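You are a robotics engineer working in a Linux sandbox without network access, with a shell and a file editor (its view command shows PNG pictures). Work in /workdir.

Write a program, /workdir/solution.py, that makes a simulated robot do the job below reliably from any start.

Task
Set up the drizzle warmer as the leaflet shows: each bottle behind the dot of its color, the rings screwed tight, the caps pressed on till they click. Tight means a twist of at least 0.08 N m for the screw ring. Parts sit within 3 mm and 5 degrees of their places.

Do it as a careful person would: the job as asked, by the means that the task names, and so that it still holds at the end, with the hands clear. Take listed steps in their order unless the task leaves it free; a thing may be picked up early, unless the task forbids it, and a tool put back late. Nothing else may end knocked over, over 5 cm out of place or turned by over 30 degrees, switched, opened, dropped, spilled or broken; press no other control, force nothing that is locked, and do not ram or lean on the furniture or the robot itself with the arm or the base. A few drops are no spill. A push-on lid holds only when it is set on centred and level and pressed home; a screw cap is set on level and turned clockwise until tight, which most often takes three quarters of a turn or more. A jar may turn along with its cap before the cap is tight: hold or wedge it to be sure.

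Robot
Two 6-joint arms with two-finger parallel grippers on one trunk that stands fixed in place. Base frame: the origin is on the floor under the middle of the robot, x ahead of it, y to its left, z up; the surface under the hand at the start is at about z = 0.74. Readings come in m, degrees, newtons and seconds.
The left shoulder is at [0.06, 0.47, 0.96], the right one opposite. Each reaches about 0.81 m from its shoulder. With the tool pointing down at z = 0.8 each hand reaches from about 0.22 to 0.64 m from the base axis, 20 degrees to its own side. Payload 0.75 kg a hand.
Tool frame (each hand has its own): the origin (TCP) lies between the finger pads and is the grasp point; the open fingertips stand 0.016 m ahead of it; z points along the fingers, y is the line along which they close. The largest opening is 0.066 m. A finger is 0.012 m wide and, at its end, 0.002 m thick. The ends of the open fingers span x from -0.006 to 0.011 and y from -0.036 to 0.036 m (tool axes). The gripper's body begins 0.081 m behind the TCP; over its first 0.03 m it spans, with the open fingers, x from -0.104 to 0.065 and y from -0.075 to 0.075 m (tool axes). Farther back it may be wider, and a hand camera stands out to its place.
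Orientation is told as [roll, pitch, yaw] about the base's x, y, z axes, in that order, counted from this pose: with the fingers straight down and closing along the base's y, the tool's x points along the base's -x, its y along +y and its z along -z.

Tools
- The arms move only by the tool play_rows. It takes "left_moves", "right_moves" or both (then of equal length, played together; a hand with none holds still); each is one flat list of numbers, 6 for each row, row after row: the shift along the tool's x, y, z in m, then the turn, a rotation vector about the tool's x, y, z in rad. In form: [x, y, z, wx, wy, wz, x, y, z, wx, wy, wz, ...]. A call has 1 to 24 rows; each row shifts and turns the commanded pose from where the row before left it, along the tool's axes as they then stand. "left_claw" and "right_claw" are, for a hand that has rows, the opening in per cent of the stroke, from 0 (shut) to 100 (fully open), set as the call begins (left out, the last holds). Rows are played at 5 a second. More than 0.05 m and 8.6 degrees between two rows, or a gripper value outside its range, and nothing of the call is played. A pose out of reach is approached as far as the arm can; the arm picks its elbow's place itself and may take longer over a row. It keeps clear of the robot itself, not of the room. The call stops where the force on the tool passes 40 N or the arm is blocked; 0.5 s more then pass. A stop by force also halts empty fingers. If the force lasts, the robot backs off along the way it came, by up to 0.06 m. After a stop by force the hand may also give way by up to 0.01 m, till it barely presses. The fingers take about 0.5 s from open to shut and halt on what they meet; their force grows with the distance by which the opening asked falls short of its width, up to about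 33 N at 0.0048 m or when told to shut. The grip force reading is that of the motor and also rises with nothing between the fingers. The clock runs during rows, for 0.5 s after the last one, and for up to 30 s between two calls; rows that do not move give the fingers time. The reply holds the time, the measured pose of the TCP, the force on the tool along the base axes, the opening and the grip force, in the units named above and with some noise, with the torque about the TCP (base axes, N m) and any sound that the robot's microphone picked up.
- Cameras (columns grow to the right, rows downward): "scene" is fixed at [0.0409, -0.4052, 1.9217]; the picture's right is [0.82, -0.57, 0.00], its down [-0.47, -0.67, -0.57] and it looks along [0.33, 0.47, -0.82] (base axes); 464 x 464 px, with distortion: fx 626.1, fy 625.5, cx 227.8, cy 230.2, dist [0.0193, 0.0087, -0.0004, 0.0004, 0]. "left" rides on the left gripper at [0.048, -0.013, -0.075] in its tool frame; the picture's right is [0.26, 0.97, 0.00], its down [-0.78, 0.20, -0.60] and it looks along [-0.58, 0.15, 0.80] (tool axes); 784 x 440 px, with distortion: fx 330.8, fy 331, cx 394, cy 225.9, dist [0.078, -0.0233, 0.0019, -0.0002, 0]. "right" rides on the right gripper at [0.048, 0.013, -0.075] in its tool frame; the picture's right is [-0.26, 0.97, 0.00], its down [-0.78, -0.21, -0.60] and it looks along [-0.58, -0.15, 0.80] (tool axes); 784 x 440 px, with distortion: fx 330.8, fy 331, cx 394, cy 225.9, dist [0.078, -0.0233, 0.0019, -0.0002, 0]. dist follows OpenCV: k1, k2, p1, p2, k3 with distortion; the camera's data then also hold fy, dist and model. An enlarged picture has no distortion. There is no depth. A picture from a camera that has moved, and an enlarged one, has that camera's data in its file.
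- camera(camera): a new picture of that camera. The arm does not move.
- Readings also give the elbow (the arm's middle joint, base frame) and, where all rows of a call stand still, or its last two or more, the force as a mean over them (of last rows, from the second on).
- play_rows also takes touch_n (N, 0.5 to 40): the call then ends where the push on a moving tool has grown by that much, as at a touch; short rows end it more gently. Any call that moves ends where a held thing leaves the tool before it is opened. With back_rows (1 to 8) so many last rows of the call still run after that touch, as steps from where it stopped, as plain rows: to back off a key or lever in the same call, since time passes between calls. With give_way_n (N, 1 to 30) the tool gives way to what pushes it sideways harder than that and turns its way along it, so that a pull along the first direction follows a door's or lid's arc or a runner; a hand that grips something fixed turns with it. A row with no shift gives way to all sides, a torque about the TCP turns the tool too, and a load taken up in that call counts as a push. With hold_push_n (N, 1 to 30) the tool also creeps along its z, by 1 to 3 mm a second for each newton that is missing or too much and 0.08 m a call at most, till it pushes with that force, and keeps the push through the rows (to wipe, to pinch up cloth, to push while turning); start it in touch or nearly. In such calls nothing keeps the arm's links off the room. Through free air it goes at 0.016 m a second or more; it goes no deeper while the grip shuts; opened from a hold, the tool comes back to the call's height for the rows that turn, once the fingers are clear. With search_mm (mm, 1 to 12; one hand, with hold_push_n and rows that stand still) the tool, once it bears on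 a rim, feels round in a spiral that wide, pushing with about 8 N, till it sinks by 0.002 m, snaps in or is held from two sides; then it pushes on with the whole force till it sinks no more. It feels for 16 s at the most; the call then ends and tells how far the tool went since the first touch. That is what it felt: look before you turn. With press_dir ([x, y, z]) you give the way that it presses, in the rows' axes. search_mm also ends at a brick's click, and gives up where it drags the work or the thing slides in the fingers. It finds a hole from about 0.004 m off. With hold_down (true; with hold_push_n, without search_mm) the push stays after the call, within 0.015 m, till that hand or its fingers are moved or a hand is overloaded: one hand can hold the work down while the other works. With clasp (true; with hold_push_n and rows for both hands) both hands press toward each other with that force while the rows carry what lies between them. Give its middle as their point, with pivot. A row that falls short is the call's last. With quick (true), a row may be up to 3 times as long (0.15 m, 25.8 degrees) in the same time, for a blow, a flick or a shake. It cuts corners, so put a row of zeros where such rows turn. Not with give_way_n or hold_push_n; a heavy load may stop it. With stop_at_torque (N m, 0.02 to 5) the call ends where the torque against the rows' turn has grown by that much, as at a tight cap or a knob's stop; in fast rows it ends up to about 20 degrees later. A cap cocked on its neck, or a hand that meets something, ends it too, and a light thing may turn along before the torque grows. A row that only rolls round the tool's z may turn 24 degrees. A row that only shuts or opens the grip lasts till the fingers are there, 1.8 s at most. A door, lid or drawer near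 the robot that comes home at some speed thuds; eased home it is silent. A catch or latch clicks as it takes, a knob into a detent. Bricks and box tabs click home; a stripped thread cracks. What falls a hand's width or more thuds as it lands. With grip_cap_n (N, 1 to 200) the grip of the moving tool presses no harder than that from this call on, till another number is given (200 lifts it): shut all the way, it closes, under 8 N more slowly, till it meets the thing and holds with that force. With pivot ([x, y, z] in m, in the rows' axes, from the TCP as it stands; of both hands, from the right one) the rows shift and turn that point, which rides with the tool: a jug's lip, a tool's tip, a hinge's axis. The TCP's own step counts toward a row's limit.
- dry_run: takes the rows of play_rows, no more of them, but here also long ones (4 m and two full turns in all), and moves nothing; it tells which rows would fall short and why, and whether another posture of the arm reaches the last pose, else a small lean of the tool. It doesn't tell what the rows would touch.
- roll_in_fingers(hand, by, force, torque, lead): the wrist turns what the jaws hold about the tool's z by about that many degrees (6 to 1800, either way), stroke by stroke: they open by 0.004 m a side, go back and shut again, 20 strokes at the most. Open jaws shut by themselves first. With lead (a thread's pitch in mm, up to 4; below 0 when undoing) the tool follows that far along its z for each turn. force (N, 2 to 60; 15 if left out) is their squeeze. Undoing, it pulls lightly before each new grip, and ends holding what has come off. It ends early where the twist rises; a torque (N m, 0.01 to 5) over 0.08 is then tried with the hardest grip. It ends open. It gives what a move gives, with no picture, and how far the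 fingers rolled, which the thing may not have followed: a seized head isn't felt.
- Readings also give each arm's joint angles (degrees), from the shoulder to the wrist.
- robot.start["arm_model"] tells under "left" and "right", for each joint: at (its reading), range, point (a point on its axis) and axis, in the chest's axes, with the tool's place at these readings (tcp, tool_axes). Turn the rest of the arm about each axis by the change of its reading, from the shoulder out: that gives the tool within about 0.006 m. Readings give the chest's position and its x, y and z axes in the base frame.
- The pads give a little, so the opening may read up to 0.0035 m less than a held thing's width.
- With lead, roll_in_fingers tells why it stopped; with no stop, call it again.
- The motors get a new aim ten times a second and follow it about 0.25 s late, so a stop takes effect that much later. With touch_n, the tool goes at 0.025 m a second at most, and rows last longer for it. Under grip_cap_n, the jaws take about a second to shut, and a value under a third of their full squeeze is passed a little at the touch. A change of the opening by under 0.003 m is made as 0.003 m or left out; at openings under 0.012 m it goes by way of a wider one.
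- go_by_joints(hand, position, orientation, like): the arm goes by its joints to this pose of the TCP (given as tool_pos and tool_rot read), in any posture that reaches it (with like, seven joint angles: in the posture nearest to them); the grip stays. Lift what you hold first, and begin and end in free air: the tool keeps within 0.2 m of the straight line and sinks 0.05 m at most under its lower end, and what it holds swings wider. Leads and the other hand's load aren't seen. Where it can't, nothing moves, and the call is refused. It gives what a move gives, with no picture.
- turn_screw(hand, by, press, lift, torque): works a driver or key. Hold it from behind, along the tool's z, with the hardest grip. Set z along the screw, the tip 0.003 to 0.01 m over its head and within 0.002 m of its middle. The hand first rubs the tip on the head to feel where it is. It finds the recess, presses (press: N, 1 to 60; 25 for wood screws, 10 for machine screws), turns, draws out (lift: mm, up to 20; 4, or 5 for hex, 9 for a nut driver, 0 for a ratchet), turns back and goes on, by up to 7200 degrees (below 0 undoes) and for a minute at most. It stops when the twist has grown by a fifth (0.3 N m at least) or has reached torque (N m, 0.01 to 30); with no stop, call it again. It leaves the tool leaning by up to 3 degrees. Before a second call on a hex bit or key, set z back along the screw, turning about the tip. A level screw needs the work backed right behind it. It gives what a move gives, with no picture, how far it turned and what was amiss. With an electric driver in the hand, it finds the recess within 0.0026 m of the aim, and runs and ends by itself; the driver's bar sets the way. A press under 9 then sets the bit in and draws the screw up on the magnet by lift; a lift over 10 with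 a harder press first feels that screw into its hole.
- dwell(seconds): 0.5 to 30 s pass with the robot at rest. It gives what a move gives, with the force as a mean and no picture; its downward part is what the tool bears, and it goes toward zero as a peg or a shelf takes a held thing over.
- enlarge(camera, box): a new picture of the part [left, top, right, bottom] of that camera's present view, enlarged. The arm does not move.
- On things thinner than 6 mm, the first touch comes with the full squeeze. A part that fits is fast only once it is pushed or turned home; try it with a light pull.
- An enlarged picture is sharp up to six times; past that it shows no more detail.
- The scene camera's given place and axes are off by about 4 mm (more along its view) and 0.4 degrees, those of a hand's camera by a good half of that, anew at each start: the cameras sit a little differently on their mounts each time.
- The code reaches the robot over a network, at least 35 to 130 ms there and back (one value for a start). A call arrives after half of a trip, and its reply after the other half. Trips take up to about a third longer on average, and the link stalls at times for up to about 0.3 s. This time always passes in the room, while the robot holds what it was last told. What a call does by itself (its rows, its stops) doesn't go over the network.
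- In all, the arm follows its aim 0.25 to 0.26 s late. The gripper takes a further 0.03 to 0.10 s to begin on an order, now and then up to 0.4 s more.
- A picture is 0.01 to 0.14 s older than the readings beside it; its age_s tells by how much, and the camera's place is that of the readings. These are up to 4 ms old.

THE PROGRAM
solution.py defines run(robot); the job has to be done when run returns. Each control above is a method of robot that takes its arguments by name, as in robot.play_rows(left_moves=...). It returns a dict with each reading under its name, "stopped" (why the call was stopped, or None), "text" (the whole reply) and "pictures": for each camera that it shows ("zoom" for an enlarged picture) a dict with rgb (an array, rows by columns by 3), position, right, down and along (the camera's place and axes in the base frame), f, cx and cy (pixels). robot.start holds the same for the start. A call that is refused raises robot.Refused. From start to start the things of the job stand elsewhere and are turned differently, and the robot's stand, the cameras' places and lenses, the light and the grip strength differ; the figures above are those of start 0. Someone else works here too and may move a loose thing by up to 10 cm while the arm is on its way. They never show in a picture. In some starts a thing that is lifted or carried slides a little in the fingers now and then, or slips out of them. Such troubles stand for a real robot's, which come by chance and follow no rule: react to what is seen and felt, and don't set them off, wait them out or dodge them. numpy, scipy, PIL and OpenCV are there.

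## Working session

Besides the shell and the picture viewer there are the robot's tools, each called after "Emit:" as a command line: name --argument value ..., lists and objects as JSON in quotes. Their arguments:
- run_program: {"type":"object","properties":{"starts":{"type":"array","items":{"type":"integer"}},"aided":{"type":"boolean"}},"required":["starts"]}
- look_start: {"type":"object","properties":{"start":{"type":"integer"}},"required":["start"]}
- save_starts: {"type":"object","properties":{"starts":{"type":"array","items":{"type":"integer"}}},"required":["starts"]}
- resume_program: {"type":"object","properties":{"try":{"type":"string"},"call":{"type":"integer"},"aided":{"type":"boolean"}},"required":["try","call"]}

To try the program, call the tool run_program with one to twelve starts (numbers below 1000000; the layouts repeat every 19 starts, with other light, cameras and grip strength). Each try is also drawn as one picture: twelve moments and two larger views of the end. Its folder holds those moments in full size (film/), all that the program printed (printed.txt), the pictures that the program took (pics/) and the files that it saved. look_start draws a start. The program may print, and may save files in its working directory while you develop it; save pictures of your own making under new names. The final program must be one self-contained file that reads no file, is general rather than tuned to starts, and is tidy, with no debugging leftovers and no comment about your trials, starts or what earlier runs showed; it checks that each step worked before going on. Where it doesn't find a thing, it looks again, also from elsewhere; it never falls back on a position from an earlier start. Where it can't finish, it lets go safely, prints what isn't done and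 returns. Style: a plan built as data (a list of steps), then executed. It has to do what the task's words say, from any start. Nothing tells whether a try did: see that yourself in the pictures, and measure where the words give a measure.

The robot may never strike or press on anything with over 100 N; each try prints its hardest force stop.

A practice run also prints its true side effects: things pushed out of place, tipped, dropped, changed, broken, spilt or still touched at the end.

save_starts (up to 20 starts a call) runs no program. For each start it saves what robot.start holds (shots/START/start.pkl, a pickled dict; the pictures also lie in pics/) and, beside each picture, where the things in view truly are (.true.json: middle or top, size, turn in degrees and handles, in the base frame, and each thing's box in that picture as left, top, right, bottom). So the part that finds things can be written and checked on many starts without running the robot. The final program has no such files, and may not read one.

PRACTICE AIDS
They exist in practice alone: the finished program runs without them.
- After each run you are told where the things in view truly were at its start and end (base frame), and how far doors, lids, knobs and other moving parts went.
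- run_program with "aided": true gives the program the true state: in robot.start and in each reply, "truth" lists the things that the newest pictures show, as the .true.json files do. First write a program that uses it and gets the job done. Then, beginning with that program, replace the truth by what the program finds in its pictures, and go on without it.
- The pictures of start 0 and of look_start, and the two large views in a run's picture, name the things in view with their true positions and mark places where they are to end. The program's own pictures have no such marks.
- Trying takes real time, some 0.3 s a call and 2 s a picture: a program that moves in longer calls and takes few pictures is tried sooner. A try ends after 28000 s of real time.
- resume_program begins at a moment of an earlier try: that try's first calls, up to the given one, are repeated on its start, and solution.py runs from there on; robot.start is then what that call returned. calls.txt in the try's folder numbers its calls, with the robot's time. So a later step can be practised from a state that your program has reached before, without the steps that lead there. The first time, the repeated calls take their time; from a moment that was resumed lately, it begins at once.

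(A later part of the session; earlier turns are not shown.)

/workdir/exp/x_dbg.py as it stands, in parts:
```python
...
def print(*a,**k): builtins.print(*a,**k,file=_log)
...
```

```bash
cd /workdir && cat src/65_handling.py src/30_arm.py
```

```text
# ---------------------------------------------------------------------------------------------
# Taking parts up and setting them down
# ---------------------------------------------------------------------------------------------

MOST_HOPS = 6
DROOP = 1.5 * DEG / 0.1  # of a part pinched by a wall, for the distance from the fingers to its middle


class Load:
    """A part between an arm's fingers; `hold` is its pose in the tool's frame.

    `refuge` tells where it can be set down: the pose to let go of it in, and the one it then takes.
    """

    def __init__(self, thing, hold, grip, opening, refuge):
        self.thing, self.grip, self.refuge = thing, grip, refuge
        self.hold = swung(hold, FINGERTIP, grip.pinch * DROOP * np.cross(hold[:3, 2], hold[:3, 3] - FINGERTIP))
        self.opening = min(opening, grip.width)

    @property
    def points(self):
        surface = self.thing.kind.shape.surface
        return apply(self.hold, surface[::len(surface) // 150 + 1])

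    def tool_for(self, pose):
        return pose @ inverse(self.hold)

    def follow(self, arm):
        self.thing.pose = arm.here @ self.hold
        if arm.opening < 0.4 * self.opening - 1.2 * MM or "left the tool" in (arm.reply["stopped"] or ""):
            arm.load, self.thing.lost = None, True
            raise Setback(f"the {self.thing.kind.name} slipped out of the fingers")


def clearing_height(thing, tool, way=Z):
    """How far the tool has to draw back for its fingertips to be well clear of a thing."""
    return max(((thing.points - apply(tool, FINGERTIP)) @ way).max() + 10 * MM, 18 * MM)


def take(world, move):
    """Goes to a part, looks whether it is still there, and picks it up."""
    arm, thing, hold, kind = move.arm, move.thing, move.hold, move.thing.kind
    out = way_out(kind, thing.pose)
    rise = clearing_height(thing, thing.pose @ hold.tool, out)
    arm.grip(hold.grip.opening)
    world.travel(arm, shifted(thing.pose @ hold.tool, out * (rise + 18 * MM)))
    views = [arm.look(thing.points, 8 * MM)]
    freedom = on_table(thing, 2.5) if thing.at_rest else anyhow(thing, 1.5)
    fit = Fit(kind.shape, thing.pose, views, freedom, solids_round(thing, world.others(thing)))
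    if not thing.shown_by(fit):
        thing.lost = True
        raise Setback(f"the {kind.name} is not where it was")
    thing.pose = fit.pose
    if righted(thing, views) is not fit.pose:
        thing.lost = True
        raise Setback(f"the {kind.name} seems to lie the other way round")
    grasp = thing.pose @ hold.tool
    top = shifted(grasp, out * rise)
    arm.shunned.append(grasp)
    arm.settle(shifted(top, -out * 6 * MM), shifted(top, out * 8 * MM), FINGERTIP, 1.2 * MM)
    arm.settle(grasp, top, FINGERTIP, 1.8 * MM, afresh=False)
    if arm.miss(grasp, FINGERTIP)[2] < -1.5 * MM:
        arm.lower(grasp, FINGERTIP)
    arrived = norm(arm.miss(grasp, FINGERTIP)) < 3.5 * MM
    if arrived:
        arm.grip(0, rows=4)
    if not -4.5 * MM < arm.opening - hold.grip.width < 2 * MM + SLACK * hold.grip.pinch:
        thing.lost = True
        raise Setback(f"the fingers did not {'close on' if arrived else 'get down beside'} the {kind.name}")
    arm.shunned.pop()
    thing.seat, astray = move.target if move.station is None else None, not thing.at_rest
    offset = arm.miss(grasp, FINGERTIP) @ arm.here[:3, :3] * [1, 0, 1]
    taken = grasp @ inverse(move.final.tool)
    arm.load = Load(thing, shifted(inverse(move.final.tool), offset), hold.grip, arm.opening,
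                    (taken, taken) if move.station is None else (move.target, move.station))
    arm.lift(60 * MM if astray else 20 * MM)
    if astray:
        with contextlib.suppress(Setback):
            check_hold(arm)


def check_hold(arm, view=None):
    """Finds out how the part sits between the fingers; it may have slid."""
    load, shape = arm.load, arm.load.thing.kind.shape
    view = view or arm.look(load.thing.points, 6 * MM)
    axes, pivot = arm.here[:3, :3], apply(arm.here, FINGERTIP - 4 * MM * Z)
    spin, fits = min(0.1 / shape.radius, 3), []
    poses = [swung(load.thing.pose, pivot, axes[:, 1] * pitch * DEG) for pitch in ([0, -5, 5, 10] if shape is PROBE else [0])]
    for slide in (1, 4):
        spins = 0.3 * spin, slide * spin, 0.3 * spin
        fits.append(max((Fit(shape, pose, [view], freedoms((slide, 0.3, slide), spins, axes, pose[:3, 3] - pivot))
                         for pose in poses), key=lambda fit: fit.support))
        if fits[0].support > load.thing.kind.sure:
            break
    fit = fits[-1] if fits[-1].support > fits[0].support + 0.05 else fits[0]
    if fit.support < SEEN * load.thing.kind.sure:
        raise Setback(f"the {load.thing.kind.name} cannot be made out between the fingers")
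    load.hold, load.thing.pose = inverse(arm.here) @ fit.pose, fit.pose


def let_go(arm):
    thing, opening = arm.load.thing, arm.load.grip.opening
    arm.rest()
    arm.load = None
    arm.grip(opening, rows=2)
    arm.lift(clearing_height(thing, arm.here) + 18 * MM)


def set_down(world, arm):
    """Puts the held part on the table."""
    load, (target, station) = arm.load, arm.load.refuge
    world.travel(arm, shifted(load.tool_for(target), Z * 25 * MM))
    try:
        check_hold(arm)
    except Setback:
        target = shifted(target, Z * 2 * MM)
    else:
        target = shifted(target, Z * (TABLE - apply(target, load.thing.kind.shape.surface)[:, 2].min()))
    goal = load.tool_for(target)
    top = shifted(goal, Z * 16 * MM)
    arm.settle(shifted(goal, Z * 4 * MM), top, FINGERTIP, 1.5 * MM)
    arm.drop(shifted(goal, -Z * MM), top)
    let_go(arm)
    load.thing.pose = station


def bring(world, things, seat, rise, bearers=()):
    """Gets one of some like parts into a hand that can put it on a seat; returns that arm."""
    for _ in range(MOST_HOPS):
        world.find_lost()
        move = world.best_move(things, seat, rise, bearers)
        if not np.isfinite(move.cost):
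            move.thing.lost = True
            raise Setback(f"no way is open to bring a {move.thing.kind.name} to its place")
        take(world, move)
        if move.station is None:
            return move.arm
        set_down(world, move.arm)
        things = [move.thing]
    raise Setback(f"the {things[0].kind.name} does not come to lie as it should")


def leave_here(arm):
    """Lowers the held part onto whatever is under it."""
    thing = arm.load.thing
    arm.slide(Z * (TABLE - thing.points[:, 2].min()), touch_n=15)
    let_go(arm)
    thing.lost = True


def free_hands(world, anywhere=False):
    """After a setback: sets down whatever is held and draws both hands back."""
    for arm in world.arms:
        if not arm.load and not arm.parked:
            arm.rest()
            arm.grip(opening_for(arm.opening), rows=2)
            arm.lift(40 * MM)
    for arm in world.arms:
        if arm.load and anywhere:
            leave_here(arm)
        elif arm.load:
            arm.lift(50 * MM)
            set_down(world, arm)


# ---------------------------------------------------------------------------------------------
# One arm: calibrated pose, motion with friction compensation, gripper and camera
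# ---------------------------------------------------------------------------------------------

ROW_SHIFT, ROW_TURN, ROW_SPIN, MAX_ROWS = 0.048, 8.3 * DEG, 23 * DEG, 24
CAMERA_PLACE = np.array([0.048, -0.013, -0.075])
# Six joint offsets, four sags per unit of torque, then shift and turn of the camera and of the arm's foot.
ERROR_SPREAD = np.r_[[3 * DEG] * 6, np.array([0.02, 0.05, 0.1, 0.1]) * DEG,
                     [3 * MM] * 3, [0.3 * DEG] * 3, [2 * MM] * 3, [0.2 * DEG] * 3]
# A joint rests short of its aim by: a bias, a share of its load, and friction without and with load.
LAG_GUESS = np.array([[0, 0, 0.17, 0], [0, -0.11, 0.1, 0.08], [0, -0.09, 0.15, 0.06],
                      [0, 0, 0.1, 0], [0, 0, 0.15, 0], [0, 0, 0.15, 0]]) * DEG
LAG_SPREAD = np.array([0.1, 0.04, 0.1, 0.03]) * DEG
LAG_NOISE = 0.12 * DEG
DROP_BIAS = np.array([0, -0.15, -0.15, 0, 0, 0]) * DEG
BLOCKED, ASTRAY = 4 * MM, 20 * MM
RUN_UP = np.array([0, 1.6, 2.2, 0, 1.2, 0]) * DEG
RUN_UP_HEIGHT, SHOULDER_SHARE, MOST_NOD = 10 * MM, 0.75, 6 * DEG


class Lag:
    """How far each joint rests short of its aim; learnt from the arm's own moves."""

    def __init__(self, linkage, bias=np.zeros(6)):
        self.linkage, self.fit = linkage, LAG_GUESS + np.outer(bias, [1, 0, 0, 0])
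        self.normal, self.moment = np.tile(np.diag(LAG_SPREAD ** -2.0), (6, 1, 1)), self.fit * LAG_SPREAD ** -2.0

    def terms(self, q, ways):
        load = self.linkage.gravity(q)
        return np.c_[np.ones(6), load, ways, ways * abs(load)]

    def __call__(self, q, ways):
        return (self.terms(q, ways) * self.fit).sum(1)

    def learn(self, q, ways, lag):
        terms = self.terms(q, ways)
        for j in np.nonzero((ways != 0) & (abs(lag - self(q, ways)) < DEG))[0]:
            self.normal[j] += np.outer(terms[j], terms[j]) / LAG_NOISE ** 2
            self.moment[j] += terms[j] * lag[j] / LAG_NOISE ** 2
            self.fit[j] = np.linalg.solve(self.normal[j], self.moment[j])


class Arm(Linkage):
    def __init__(self, robot, side):
        start, model = robot.start, robot.start["arm_model"][side]
        super().__init__(np.array(start["chest position"]).round(3) + model["point"][1])
        self.robot, self.side = robot, side
        self.mirror = mirror = 1 if side == "left" else -1
        self.signs = np.array([-mirror, 1, 1, -mirror, 1, -mirror])
        self.errors, self.finger_sights, self.table_tint = np.zeros(len(ERROR_SPREAD)), [], None
        self.load, self.parked, self.shunned, self.clicks = None, False, [], 0
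        self.read(start)
        self.aim = self.pose(self.q)
        picture = start["pictures"][side]
        axes = np.array([picture[k] for k in ("right", "down", "along")]).T
        self.mount = frame(CAMERA_PLACE * [1, mirror, 1], turn(rotvec(self.aim[:3, :3].T @ axes)))
        self.picture_size = np.array(picture["rgb"].shape[1::-1])
        self.lens = View(picture, self)
        self.lag, self.drop_lag, self.trim = Lag(self), Lag(self, DROP_BIAS), np.zeros(6)

    # -- state

    def read(self, reply):
        """Takes in a reply; the rounded joint and tool readings are merged into one posture."""
        self.reply = reply
        q = np.delete(reply[f"{self.side}_joint angles"], 2) * self.signs * DEG
        axes = Rotation.from_euler("xyz", reply[f"{self.side}_tool_rot"], degrees=True).as_matrix()
        miss = difference(frame(reply[f"{self.side}_tool_pos"], axes @ DOWN), self.pose(q))
        weights = np.array([1 / (0.1 * MM)] * 3 + [1 / (0.1 * DEG)] * 3)
        slope = self.jacobian(q) * weights[:, None]
        self.q = q + np.linalg.solve(slope.T @ slope + np.eye(6) / (0.1 * DEG) ** 2, slope.T @ (miss * weights))
        self.opening = reply[f"{self.side}_width"]
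        self.clicks += len(re.findall("heard.*(?:snap|click)", reply["text"]))

    def joint_errors(self, q, errors):
        return errors[:6] + np.r_[0, errors[6:10], 0] * self.gravity(q)

    def stand(self, errors):
        return shifted(swung(np.eye(4), self.shoulder, errors[19:]), errors[16:19])

    def tool_pose(self, q, errors):
        return self.stand(errors) @ self.pose(q + self.joint_errors(q, errors))

    def camera_pose(self, q, errors):
        return self.tool_pose(q, errors) @ nudged(self.mount, errors[10:16])

    def sight_fingers(self, views):
        """Notes where the edges of the open fingers show; this pins the camera to the tool."""
        fits = [Fit(FINGERTIPS, v.tool, [v], freedoms((3, 3, 3), (0.2, 0.2, 0.2), v.tool[:3, :3])) for v in views]
        places = np.array([apply(inverse(fit.pose), view.eye) for fit, view in zip(fits, views)])
        for fit, place in zip(fits, places):
            if fit.support > 0.6 and norm(place - np.median(places, axis=0)) < 0.6 * MM:
                outline = fit.outlines[0]
                gaps, clear = outline.nearest_edges(2)
                weights = (clear > 0.7) * (abs(gaps) < 0.8) / (0.2 * np.sqrt(len(gaps)))
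                self.finger_sights.append((apply(inverse(fit.pose), outline.points),
                                           outline.normals * weights[:, None],
                                           outline.spots + gaps[:, None] * outline.normals))

    def fingertip_misses(self, errors):
        into_camera = inverse(nudged(self.mount, errors[10:16]))
        return np.concatenate([[0]] + [((self.lens.pixels(apply(into_camera, points)) - spots) * normals).sum(1)
                                       for points, normals, spots in self.finger_sights])

    @property
    def here(self):
        """The tool's true pose."""
        return self.tool_pose(self.q, self.errors)

    @property
    def push(self):
        """The force with which the tool bears down."""
        return self.reply[f"{self.side}_wrist_force"][2]

    @property
    def twist(self):
        """The torque about the tool's z axis."""
        return abs(np.array(self.reply[f"{self.side}_wrist_torque"]) @ self.here[:3, 2])

    def readings_for(self, pose):
        q = self.joints(inverse(self.stand(self.errors)) @ pose)
        return q - self.joint_errors(q, self.errors)

    # -- motion

    def take_reply(self, reply):
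        """Takes in the reply to a move; returns False if the move was cut short."""
        self.read(reply)
        if reply["stopped"]:
            self.aim = self.pose(self.q)
        if self.load:
            self.load.follow(self)
        return not reply["stopped"]

    def play(self, aims, **options):
        """Sends the motors through these aims, one row each; returns False if the call was cut short."""
        rows, last = [], self.aim
        for pose in aims:
            twist = difference(pose, last)
            parts = int(max(norm(twist[:3]) / ROW_SHIFT, norm(twist[3:]) / ROW_TURN)) + 1
            for _ in range(parts):
                rows.append(np.r_[twist[:3] @ last[:3, :3], twist[3:] @ last[:3, :3]] / parts)
                last = nudged(last, twist / parts)
        self.aim = last
        for part in np.array_split(np.array(rows).round(7), -(-len(rows) // MAX_ROWS)):
            if not self.take_reply(self.robot.play_rows(**{f"{self.side}_moves": part.ravel().tolist()}, **options)):
                return False
        return True

    def spin(self, angle, step=ROW_SPIN, **options):
        """Turns the tool about its own z axis; returns False if the call was cut short."""
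        rows = min(int(abs(angle) / step) + 1, MAX_ROWS)
        self.aim = self.aim @ flat(0, 0, 0, angle)
        moves = [0, 0, 0, 0, 0, float(angle) / rows] * rows
        return self.take_reply(self.robot.play_rows(**{f"{self.side}_moves": moves}, **options))

    def jump(self, q):
        """Goes to a posture by the joints; afterwards the motors' aim is known exactly."""
        aim = self.pose(q)
        angles = Rotation.from_matrix(aim[:3, :3] @ DOWN).as_euler("xyz", degrees=True)
        try:
            reply = self.robot.go_by_joints(hand=self.side, position=aim[:3, 3].tolist(), orientation=angles.tolist(),
                                            like=np.insert(q * self.signs / DEG, 2, 0).tolist())
        except self.robot.Refused:
            start = self.joints(self.aim)
            return self.play([self.pose(between) for between in
                              np.linspace(start, q, int(abs(q - start).max() / (5 * DEG)) + 2)[1:]])
        self.aim = aim
        return self.take_reply(reply)

    def go(self, q):
        """Goes to a posture by the joints, leading each by what its friction holds back."""
        return self.jump(q + self.lag(q, np.sign(q - self.q) * (RUN_UP > 0)))

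    def rest(self):
        """Aims the motors at where the arm is, so that it presses on nothing."""
        self.jump(self.q + self.lag(self.q, np.zeros(6)))

    def follow(self, path, **options):
        """Follows a list of joint readings, each joint led by what its friction holds back."""
        aims, ways, anchor = [], np.zeros(6), self.q.copy()
        travel = np.ptp(np.vstack([self.q, path]), axis=0)
        for q in path:
            moved = (abs(q - anchor) > 0.03 * DEG) & (travel > 0.1 * DEG)
            ways = np.where(moved, np.sign(q - anchor), ways)
            anchor = np.where(moved, q, anchor)
            aims.append(self.pose(q + self.lag(q, ways)))
        self.play(aims, **options)
        return ways

    def line(self, start, end, pace):
        """Joint readings along a straight move that starts and ends gently."""
        twist = difference(end, start)
        rows = int(max(norm(twist[:3]) / pace, norm(twist[3:]) / (5.5 * DEG)) * 1.3) + 3
        return [self.readings_for(nudged(start, twist * s)) for s in eased(rows)]

    def through(self, poses, pace=6 * MM, **options):
        """Goes through some poses at an even, slow pace."""
        path = []
        for last, pose in zip([self.here, *poses], poses):
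            twist = difference(pose, last)
            rows = int(max(norm(twist[:3]) / pace, norm(twist[3:]) / (2.5 * DEG))) + 1
            path += [self.readings_for(nudged(last, twist * (k + 1) / rows)) for k in range(rows)]
        self.follow(path, **options)

    def lift(self, height):
        self.move(self.within_reach(shifted(self.here, Z * height)))

    def move(self, pose, pace=0.03):
        before = self.q
        ways = self.follow(self.line(self.here, pose, pace))
        self.lag.learn(self.q, np.where(abs(self.q - before) > 2.5 * DEG, ways, 0), self.joints(self.aim) - self.q)

    def slide(self, step, shares=(0.6, 0.9, 1.0), **options):
        """Shifts the motors' aim without turning it."""
        return self.play([shifted(self.aim, step * share) for share in shares], **options)

    def miss(self, pose, point):
        """From where a point of the tool is to where `pose` puts it."""
        return apply(pose, point) - apply(self.here, point)

    def drop(self, pose, top):
        """Comes down from `top` in one brisk move, after a run-up that takes the slack out of the joints.

        The tool nods a little about what it holds, so that the shoulder, which sticks most, keeps moving.
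        """
        goal, start = self.readings_for(pose), self.readings_for(top)
        slope = self.jacobian(start)
        lever = top[:3, :3] @ (self.load.hold[:3, 3] if self.load else FINGERTIP)
        sink, nod = np.linalg.solve(slope, np.c_[np.r_[-Z, 0, 0, 0], np.r_[np.cross(lever, slope[3:, 1]), slope[3:, 1]]]).T
        nod *= max(-SHOULDER_SHARE / slope[2, 1] - sink[1], 0) / max(nod[1], 0.5)
        start -= nod * min(top[2, 3] - pose[2, 3], 25 * MM, MOST_NOD / max(abs(nod).max(), 1))
        ways = np.where(sink + nod < 0, -1, 1) * (RUN_UP > 0)
        back = -ways * RUN_UP
        back[1] += min((RUN_UP_HEIGHT - slope[2] @ back) / slope[2, 1], 0)
        lead = self.drop_lag(goal, ways) + self.trim
        if not any(self.jump(start + back + lead) and self.jump(start + lead) for _ in range(2)):
            raise Setback(f"the {self.side} arm has met something: {self.reply['stopped']}")
        self.jump(goal + lead)
        return ways

    def settle(self, pose, top, point=np.zeros(3), tolerance=0.6 * MM, afresh=True):
        """Drops onto a pose in free air, trimming the joints until a point of the tool lands right."""
        if afresh:
            self.trim = np.zeros(6)
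        for gain in (0.9, 0.7, 0.5, 0.0):
            ways = self.drop(pose, top)
            miss = self.miss(pose, point)
            if not afresh and miss[2] < -BLOCKED:
                break
            if norm(miss) > ASTRAY or self.reply["stopped"]:
                raise Setback(f"the {self.side} arm does not get where it should")
            self.trim += gain * (self.readings_for(pose) - self.q) * (0.5 if norm(miss) < tolerance else 1)
            if miss[2] > -BLOCKED:
                self.trim += self.drop_lag(self.q, ways)
                self.drop_lag.learn(self.q, ways, self.joints(self.aim) - self.q)
                self.trim -= self.drop_lag(self.q, ways)
            if norm(miss) < tolerance:
                break

    def lower(self, pose, point=np.zeros(3), press=4 * MM, stride=4 * MM):
        """Goes down to a pose, or until the aim is `press` farther than the tool; returns the height left."""
        owed = 0.0
        while True:
            miss = self.miss(pose, point)
            if miss[2] > -0.4 * MM or owed > press:
                return -miss[2]
            step = min(stride, max(-miss[2], 1 * MM))
            if not self.slide(np.r_[np.clip(miss[:2], -MM, MM) * (owed < press / 2), -step], (0.5, 1.0)):
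                return -self.miss(pose, point)[2]
            owed = max(owed + step - (self.miss(pose, point)[2] - miss[2]), 0)

    def grip(self, opening, force=200, rows=1):
        self.play([self.aim] * rows, grip_cap_n=force,
                  **{f"{self.side}_claw": float(np.clip(100 * opening / STROKE, 0, 100))})

    # -- camera

    def view_from(self, tool):
        """The view that the camera would have with the tool at a pose, less its picture."""
        view = copy.copy(self.lens)
        view.tool, view.pose, view.opening = tool, tool @ nudged(self.mount, self.errors[10:16]), self.opening
        return view

    def look(self, points=None, margin=0.0):
        """A picture, enlarged as far as it still shows these points with a margin round them.

        The arm is first given time to stop swinging.
        """
        self.take_reply(self.robot.dwell(seconds=0.5))
        if points is not None:
            local = apply(inverse(self.camera_pose(self.q, self.errors)), np.reshape(points, (-1, 3)))
            spots, border = self.lens.pixels(local), margin * self.lens.focal[0] / np.maximum(local[:, 2:], 0.05)
            low, high = (spots - border).min(0), (spots + border).max(0)
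            half = self.picture_size / 2 * max(((high - low) / self.picture_size).max(), 1 / 5)
            if half[0] < 0.4 * self.picture_size[0]:
                middle = np.clip((low + high) / 2, half, self.picture_size - half)
                box = np.r_[middle - half, middle + half].round().astype(int).tolist()
                return View(self.robot.enlarge(camera=self.side, box=box)["pictures"]["zoom"], self)
        return View(self.robot.camera(camera=self.side)["pictures"][self.side], self)


def eased(rows):
    """Shares of the way at the end of each row, slow over the first two and the last three rows."""
    index = np.arange(rows)
    speed = np.minimum(np.minimum((index + 1) / 2, ((rows - index) / 3) ** 1.5), 1)
    return np.cumsum(speed) / speed.sum()
```

View /workdir/tmp/m1.png

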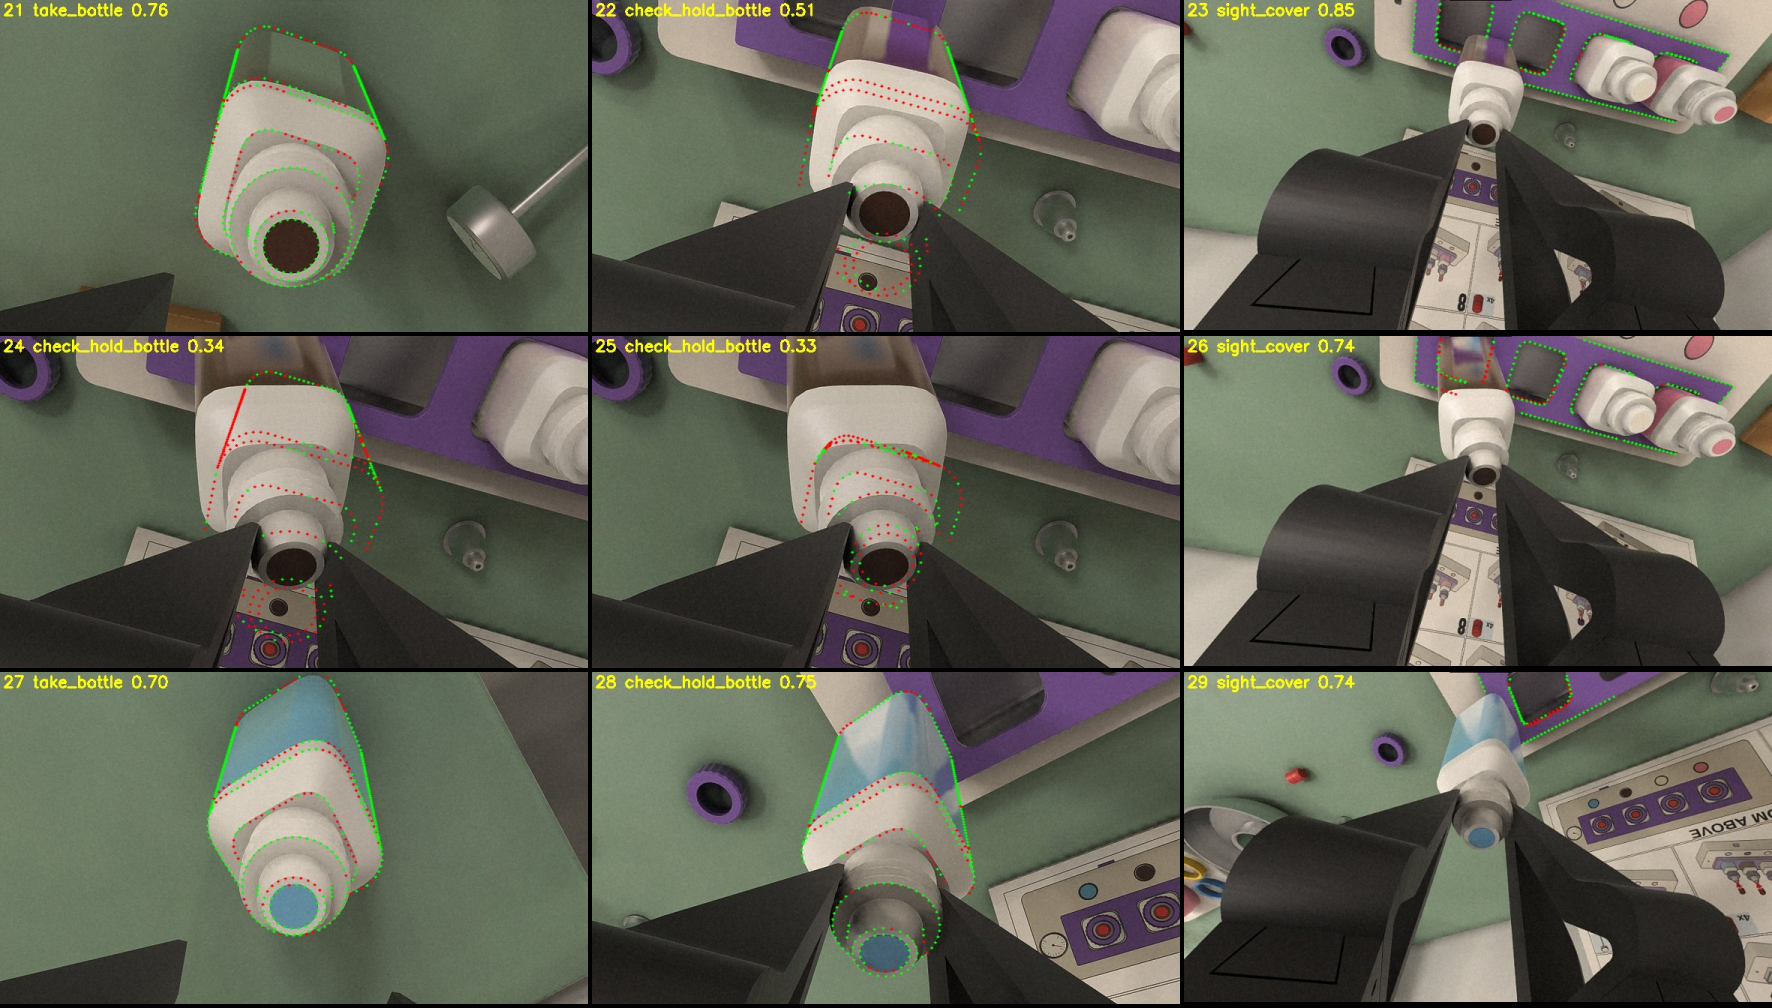

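```bash
cd /workdir && python - <<'E'
import re,glob,collections,numpy as np
took=collections.defaultdict(list);sup=collections.defaultdict(list)
for f in sorted(glob.glob('runs/0[5-7]*/log.txt')):
    k=None
    for l in open(f):
        if l.startswith('  take '): k=l.split()[1]+('*' if '*' in l else '')
        m=re.match(r'\s+took (\S+)',l)
        if m: took[k].append((float(m[1]),f.split('/')[1]))
        m=re.match(r'\s+(f\d+) (\w+) (\w+) sup (\S+)',l)
        if m and m[2] in('sight_top','check_hold','look_over','take','sight'): sup[m[2],m[3]].append((float(m[4]),f.split('/')[1][:3]+'_'+f.split('/')[1][9:]+':'+m[1]))
for k,v in sorted(took.items()):
    v.sort();print(k,len(v),[x[0] for x in v[:6]],np.median([x[0] for x in v]),[x[0] for x in v[-3:]])
for k,v in sorted(sup.items()):
    v.sort();print(k,len(v),'p5 %.2f med %.2f'%tuple(np.percentile([x[0] for x in v],[5,50])),v[:7])
E
grep -n "SEEN" src/*.py | head -20; cat src/90_run.py
```

```text
bottle 237 [14.3, 14.4, 14.4, 14.5, 21.7, 21.8] 22.1 [22.7, 22.7, 22.7]
cap 384 [12.4, 12.4, 12.4, 12.4, 12.4, 12.4] 12.8 [13.2, 13.2, 13.3]
cap* 7 [18.2, 18.2, 18.2, 18.3, 18.3, 18.3] 18.3 [18.3, 18.3, 18.4]
cover 18 [57.2, 57.2, 57.2, 57.3, 57.3, 57.3] 57.349999999999994 [57.5, 57.5, 57.6]
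cover* 52 [17.3, 17.3, 17.3, 17.3, 17.3, 17.3] 17.4 [17.5, 17.5, 17.6]
liner 56 [2.6, 49.3, 49.3, 49.3, 49.3, 49.3] 49.4 [49.6, 49.6, 49.6]
liner* 29 [2.3, 2.3, 2.3, 2.3, 2.4, 2.4] 49.4 [50.9, 50.9, 51.1]
nozzle 350 [18.1, 18.1, 18.2, 18.2, 18.2, 18.2] 18.4 [18.9, 18.9, 18.9]
nozzle* 4 [6.5, 6.5, 6.5, 6.7] 6.5 [6.5, 6.5, 6.7]
ring 278 [29.6, 31.1, 31.2, 31.2, 31.2, 31.2] 31.7 [32.1, 32.1, 32.1]
ring* 5 [8.3, 8.6, 31.0, 31.4, 31.9] 31.0 [31.0, 31.4, 31.9]
thermometer 90 [26.6, 26.6, 26.7, 26.7, 26.7, 26.8] 26.9 [27.4, 27.5, 27.6]
('check_hold', 'bottle') 259 p5 0.51 med 0.75 [(0.31, '055_20:f20'), (0.33, '075_399:f25'), (0.34, '059_34:f18'), (0.34, '075_399:f24'), (0.34, '075_414:f19'), (0.41, '055_20:f18'), (0.41, '065_115:f20')]
('check_hold', 'cap') 402 p5 0.73 med 0.84 [(0.63, '065_126:f132'), (0.65, '075_407:f106'), (0.66, '059_28:f115'), (0.68, '059_28:f114'), (0.68, '065_124:f119'), (0.69, '065_124:f120'), (0.7, '059_28:f120')]
('check_hold', 'cover') 148 p5 0.67 med 0.82 [(0.62, '055_25:f10'), (0.64, '055_34:f7'), (0.65, '059_34:f7'), (0.66, '055_34:f9'), (0.66, '065_129:f23'), (0.67, '059_34:f9'), (0.67, '075_414:f10')]
('check_hold', 'liner') 317 p5 0.35 med 0.92 [(0.16, '059_33:f4'), (0.19, '055_21:f22'), (0.19, '065_116:f7'), (0.19, '068_144:f8'), (0.19, '068_144:f9'), (0.2, '062_21:f3'), (0.2, '068_144:f10')]
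('check_hold', 'nozzle') 603 p5 0.82 med 0.88 [(0.77, '055_22:f26'), (0.77, '055_34:f69'), (0.77, '055_34:f71'), (0.77, '059_30:f55'), (0.77, '065_120:f12'), (0.78, '059_26:f24'), (0.78, '068_138:f55')]
('check_hold', 'probe') 463 p5 0.50 med 0.73 [(0.42, '075_404:f133'), (0.44, '065_126:f149'), (0.45, '065_124:f137'), (0.45, '065_131:f141'), (0.45, '068_140:f138'), (0.46, '064_36:f159'), (0.46, '068_138:f129')]
('check_hold', 'ring') 291 p5 0.67 med 0.75 [(0.37, '068_136:f72'), (0.4, '068_136:f75'), (0.4, '068_136:f79'), (0.42, '068_136:f73'), (0.42, '068_136:f78'), (0.47, '068_136:f76'), (0.62, '065_129:f104')]
('look_over', 'bottle') 1876 p5 0.57 med 0.71 [(0.34, '075_399:f53'), (0.38, '075_399:f52'), (0.4, '075_399:f54'), (0.44, '075_399:f55'), (0.45, '065_124:f36'), (0.49, '059_26:f27'), (0.49, '068_141:f36')]
('look_over', 'cap') 15 p5 0.55 med 0.60 [(0.54, '068_147:f117'), (0.55, '068_141:f118'), (0.56, '068_142:f131'), (0.57, '059_32:f127'), (0.59, '055_23:f123'), (0.59, '070_142:f131'), (0.6, '059_20:f114')]
('look_over', 'nozzle') 469 p5 0.55 med 0.64 [(0.29, '075_399:f56'), (0.49, '055_34:f33'), (0.5, '059_26:f31'), (0.52, '065_129:f69'), (0.53, '068_138:f51'), (0.53, '068_141:f69'), (0.54, '055_28:f55')]
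('look_over', 'ring') 239 p5 0.57 med 0.64 [(0.55, '059_33:f99'), (0.55, '065_124:f93'), (0.55, '065_132:f72'), (0.55, '068_141:f70'), (0.55, '075_405:f106'), (0.55, '075_407:f100'), (0.56, '055_20:f86')]
('sight', 'cover') 252 p5 0.77 med 0.86 [(0.64, '055_21:f46'), (0.67, '055_34:f21'), (0.67, '075_401:f23'), (0.73, '052_2:f46'), (0.74, '065_124:f16'), (0.74, '068_138:f22'), (0.74, '075_399:f26')]
('sight', 'warmer') 251 p5 0.56 med 0.87 [(0.04, '052_2:f24'), (0.09, '052_2:f18'), (0.11, '052_2:f21'), (0.21, '055_34:f8'), (0.39, '073_154:f3'), (0.51, '075_407:f8'), (0.53, '055_34:f10')]
('sight_top', 'neck') 250 p5 0.63 med 0.84 [(0.36, '075_399:f50'), (0.47, '065_132:f25'), (0.48, '065_132:f45'), (0.49, '075_413:f36'), (0.51, '075_402:f69'), (0.53, '055_23:f37'), (0.53, '075_402:f33')]
('sight_top', 'nozzle') 225 p5 0.56 med 0.71 [(0.08, '068_136:f77'), (0.15, '068_136:f71'), (0.28, '068_136:f96'), (0.29, '068_136:f92'), (0.39, '068_136:f119'), (0.51, '055_25:f104'), (0.52, '055_21:f89')]
('sight_top', 'spout') 452 p5 0.58 med 0.69 [(0.33, '068_136:f122'), (0.33, '068_136:f132'), (0.34, '068_136:f120'), (0.35, '068_136:f127'), (0.47, '059_26:f100'), (0.5, '055_23:f111'), (0.54, '068_142:f109')]
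('take', 'bottle') 238 p5 0.59 med 0.69 [(0.41, '055_20:f32'), (0.5, '055_23:f20'), (0.53, '075_402:f22'), (0.54, '065_132:f17'), (0.56, '065_114:f16'), (0.57, '055_25:f24'), (0.57, '059_33:f26')]
('take', 'cap') 398 p5 0.73 med 0.79 [(0.11, '065_126:f117'), (0.12, '065_117:f110'), (0.13, '075_400:f119'), (0.32, '055_31:f112'), (0.54, '065_129:f142'), (0.57, '067_129:f142'), (0.65, '065_129:f132')]
('take', 'cover') 71 p5 0.84 med 0.90 [(0.83, '055_25:f9'), (0.83, '065_129:f22'), (0.84, '053_15:f7'), (0.84, '055_22:f6'), (0.84, '055_28:f6'), (0.85, '065_115:f14'), (0.85, '075_402:f14')]
('take', 'liner') 88 p5 0.79 med 0.89 [(0.0, '068_147:f1'), (0.11, '075_414:f1'), (0.76, '065_126:f1'), (0.79, '052_2:f15'), (0.79, '068_138:f1'), (0.8, '059_30:f3'), (0.8, '065_131:f9')]
('take', 'nozzle') 365 p5 0.55 med 0.67 [(0.06, '059_28:f23'), (0.17, '068_140:f50'), (0.2, '075_403:f23'), (0.21, '075_402:f40'), (0.23, '065_124:f43'), (0.47, '055_35:f59'), (0.48, '075_399:f84')]
('take', 'probe') 95 p5 0.46 med 0.72 [(0.16, '059_32:f147'), (0.23, '059_36:f138'), (0.3, '065_118:f125'), (0.3, '075_403:f125'), (0.4, '055_23:f131'), (0.48, '068_146:f134'), (0.51, '065_117:f126')]
('take', 'ring') 290 p5 0.69 med 0.75 [(0.18, '055_22:f87'), (0.26, '068_136:f131'), (0.3, '068_136:f121'), (0.33, '068_136:f126'), (0.34, '068_136:f136'), (0.44, '068_136:f74'), (0.45, '068_136:f80')]
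src/46_find.py:7:SEEN = 0.62
src/46_find.py:40:        return fit.support > self.kind.sure * (SEEN if norm((fit.pose - self.pose)[:3, 3]) < 3.5 * MM else 0.85)
src/60_world.py:244:        return sorted((guess for guess in found if guess.support > SEEN * kind.sure), key=lambda guess: -guess.support)
src/60_world.py:253:            if not found or found[0].support < SEEN * thing.kind.sure + 0.05:
src/60_world.py:289:            if any(guess.support > SEEN * thing.kind.sure and self.inspect(thing, guess.middle) for guess in guesses):
src/65_handling.py:96:    if fit.support < SEEN * load.thing.kind.sure:
src/70_job.py:104:    seat, thing.pose, thing.lost = thing.pose, fit.pose, fit.support < SEEN * thing.kind.sure
src/70_job.py:194:        if fit.support < SEEN * own.kind.sure:
src/70_job.py:467:            if fit.support < SEEN * stack["cap"].kind.sure:
# ---------------------------------------------------------------------------------------------
# The plan, in the leaflet's order
# ---------------------------------------------------------------------------------------------

Step = collections.namedtuple("Step", "title action arguments", defaults=[()])
SLOTS = range(len(SLOT_X))
PLAN = [
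    Step("look over the table", Job.survey),
    Step("parts behind the warmer to the front", Job.clear_parts, ("cover",)),
    Step("liner into the well", Job.put_liner),
    Step("cover onto the liner", Job.put_cover),
    Step("parts behind the bottles to the front", Job.clear_parts, ("bottle", "ring", "cap")),
    *[Step(f"bottle behind dot {slot + 1}", Job.put_bottle, (slot,)) for slot in SLOTS],
    *[Step(f"nozzle onto bottle {slot + 1}", Job.put_nozzle, (slot,)) for slot in SLOTS],
    *[Step(f"ring screwed tight on bottle {slot + 1}", Job.put_ring, (slot,)) for slot in SLOTS],
    *[Step(f"cap pressed onto bottle {slot + 1}", Job.put_cap, (slot,)) for slot in SLOTS],
    Step("thermometer into its hole", Job.put_thermometer),
]
ATTEMPTS = 6


def attempt(job, step):
    """Tries a step once; after any mishap the hands are freed for whatever comes next."""
    try:
        step.action(job, *step.arguments)
        return True
    except Exception as mishap:
        print(f"{step.title}: {mishap}")
    for anywhere in (False, False, True, True):
        try:
            free_hands(job.world, anywhere)
            break
        except Exception as mishap:
            print(f"freeing the hands: {mishap}")
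    return False


def work_off(job, plan):
    """Like steps may wait for each other, but the next sort waits for them all. Returns what is undone."""
    undone = list(plan)
    for _, steps in itertools.groupby(plan, key=lambda step: step.action):
        steps = list(steps)
        for step in steps * ATTEMPTS:
            if step in undone and attempt(job, step):
                undone.remove(step)
        if any(step in undone for step in steps):
            break
    return undone


def run(robot):
    job = Job(robot)
    undone = work_off(job, PLAN)
    for arm in job.world.arms:
        job.world.park(arm)
    print("Not done: " + "; ".join(step.title for step in undone) if undone else "The warmer is set up.")
```

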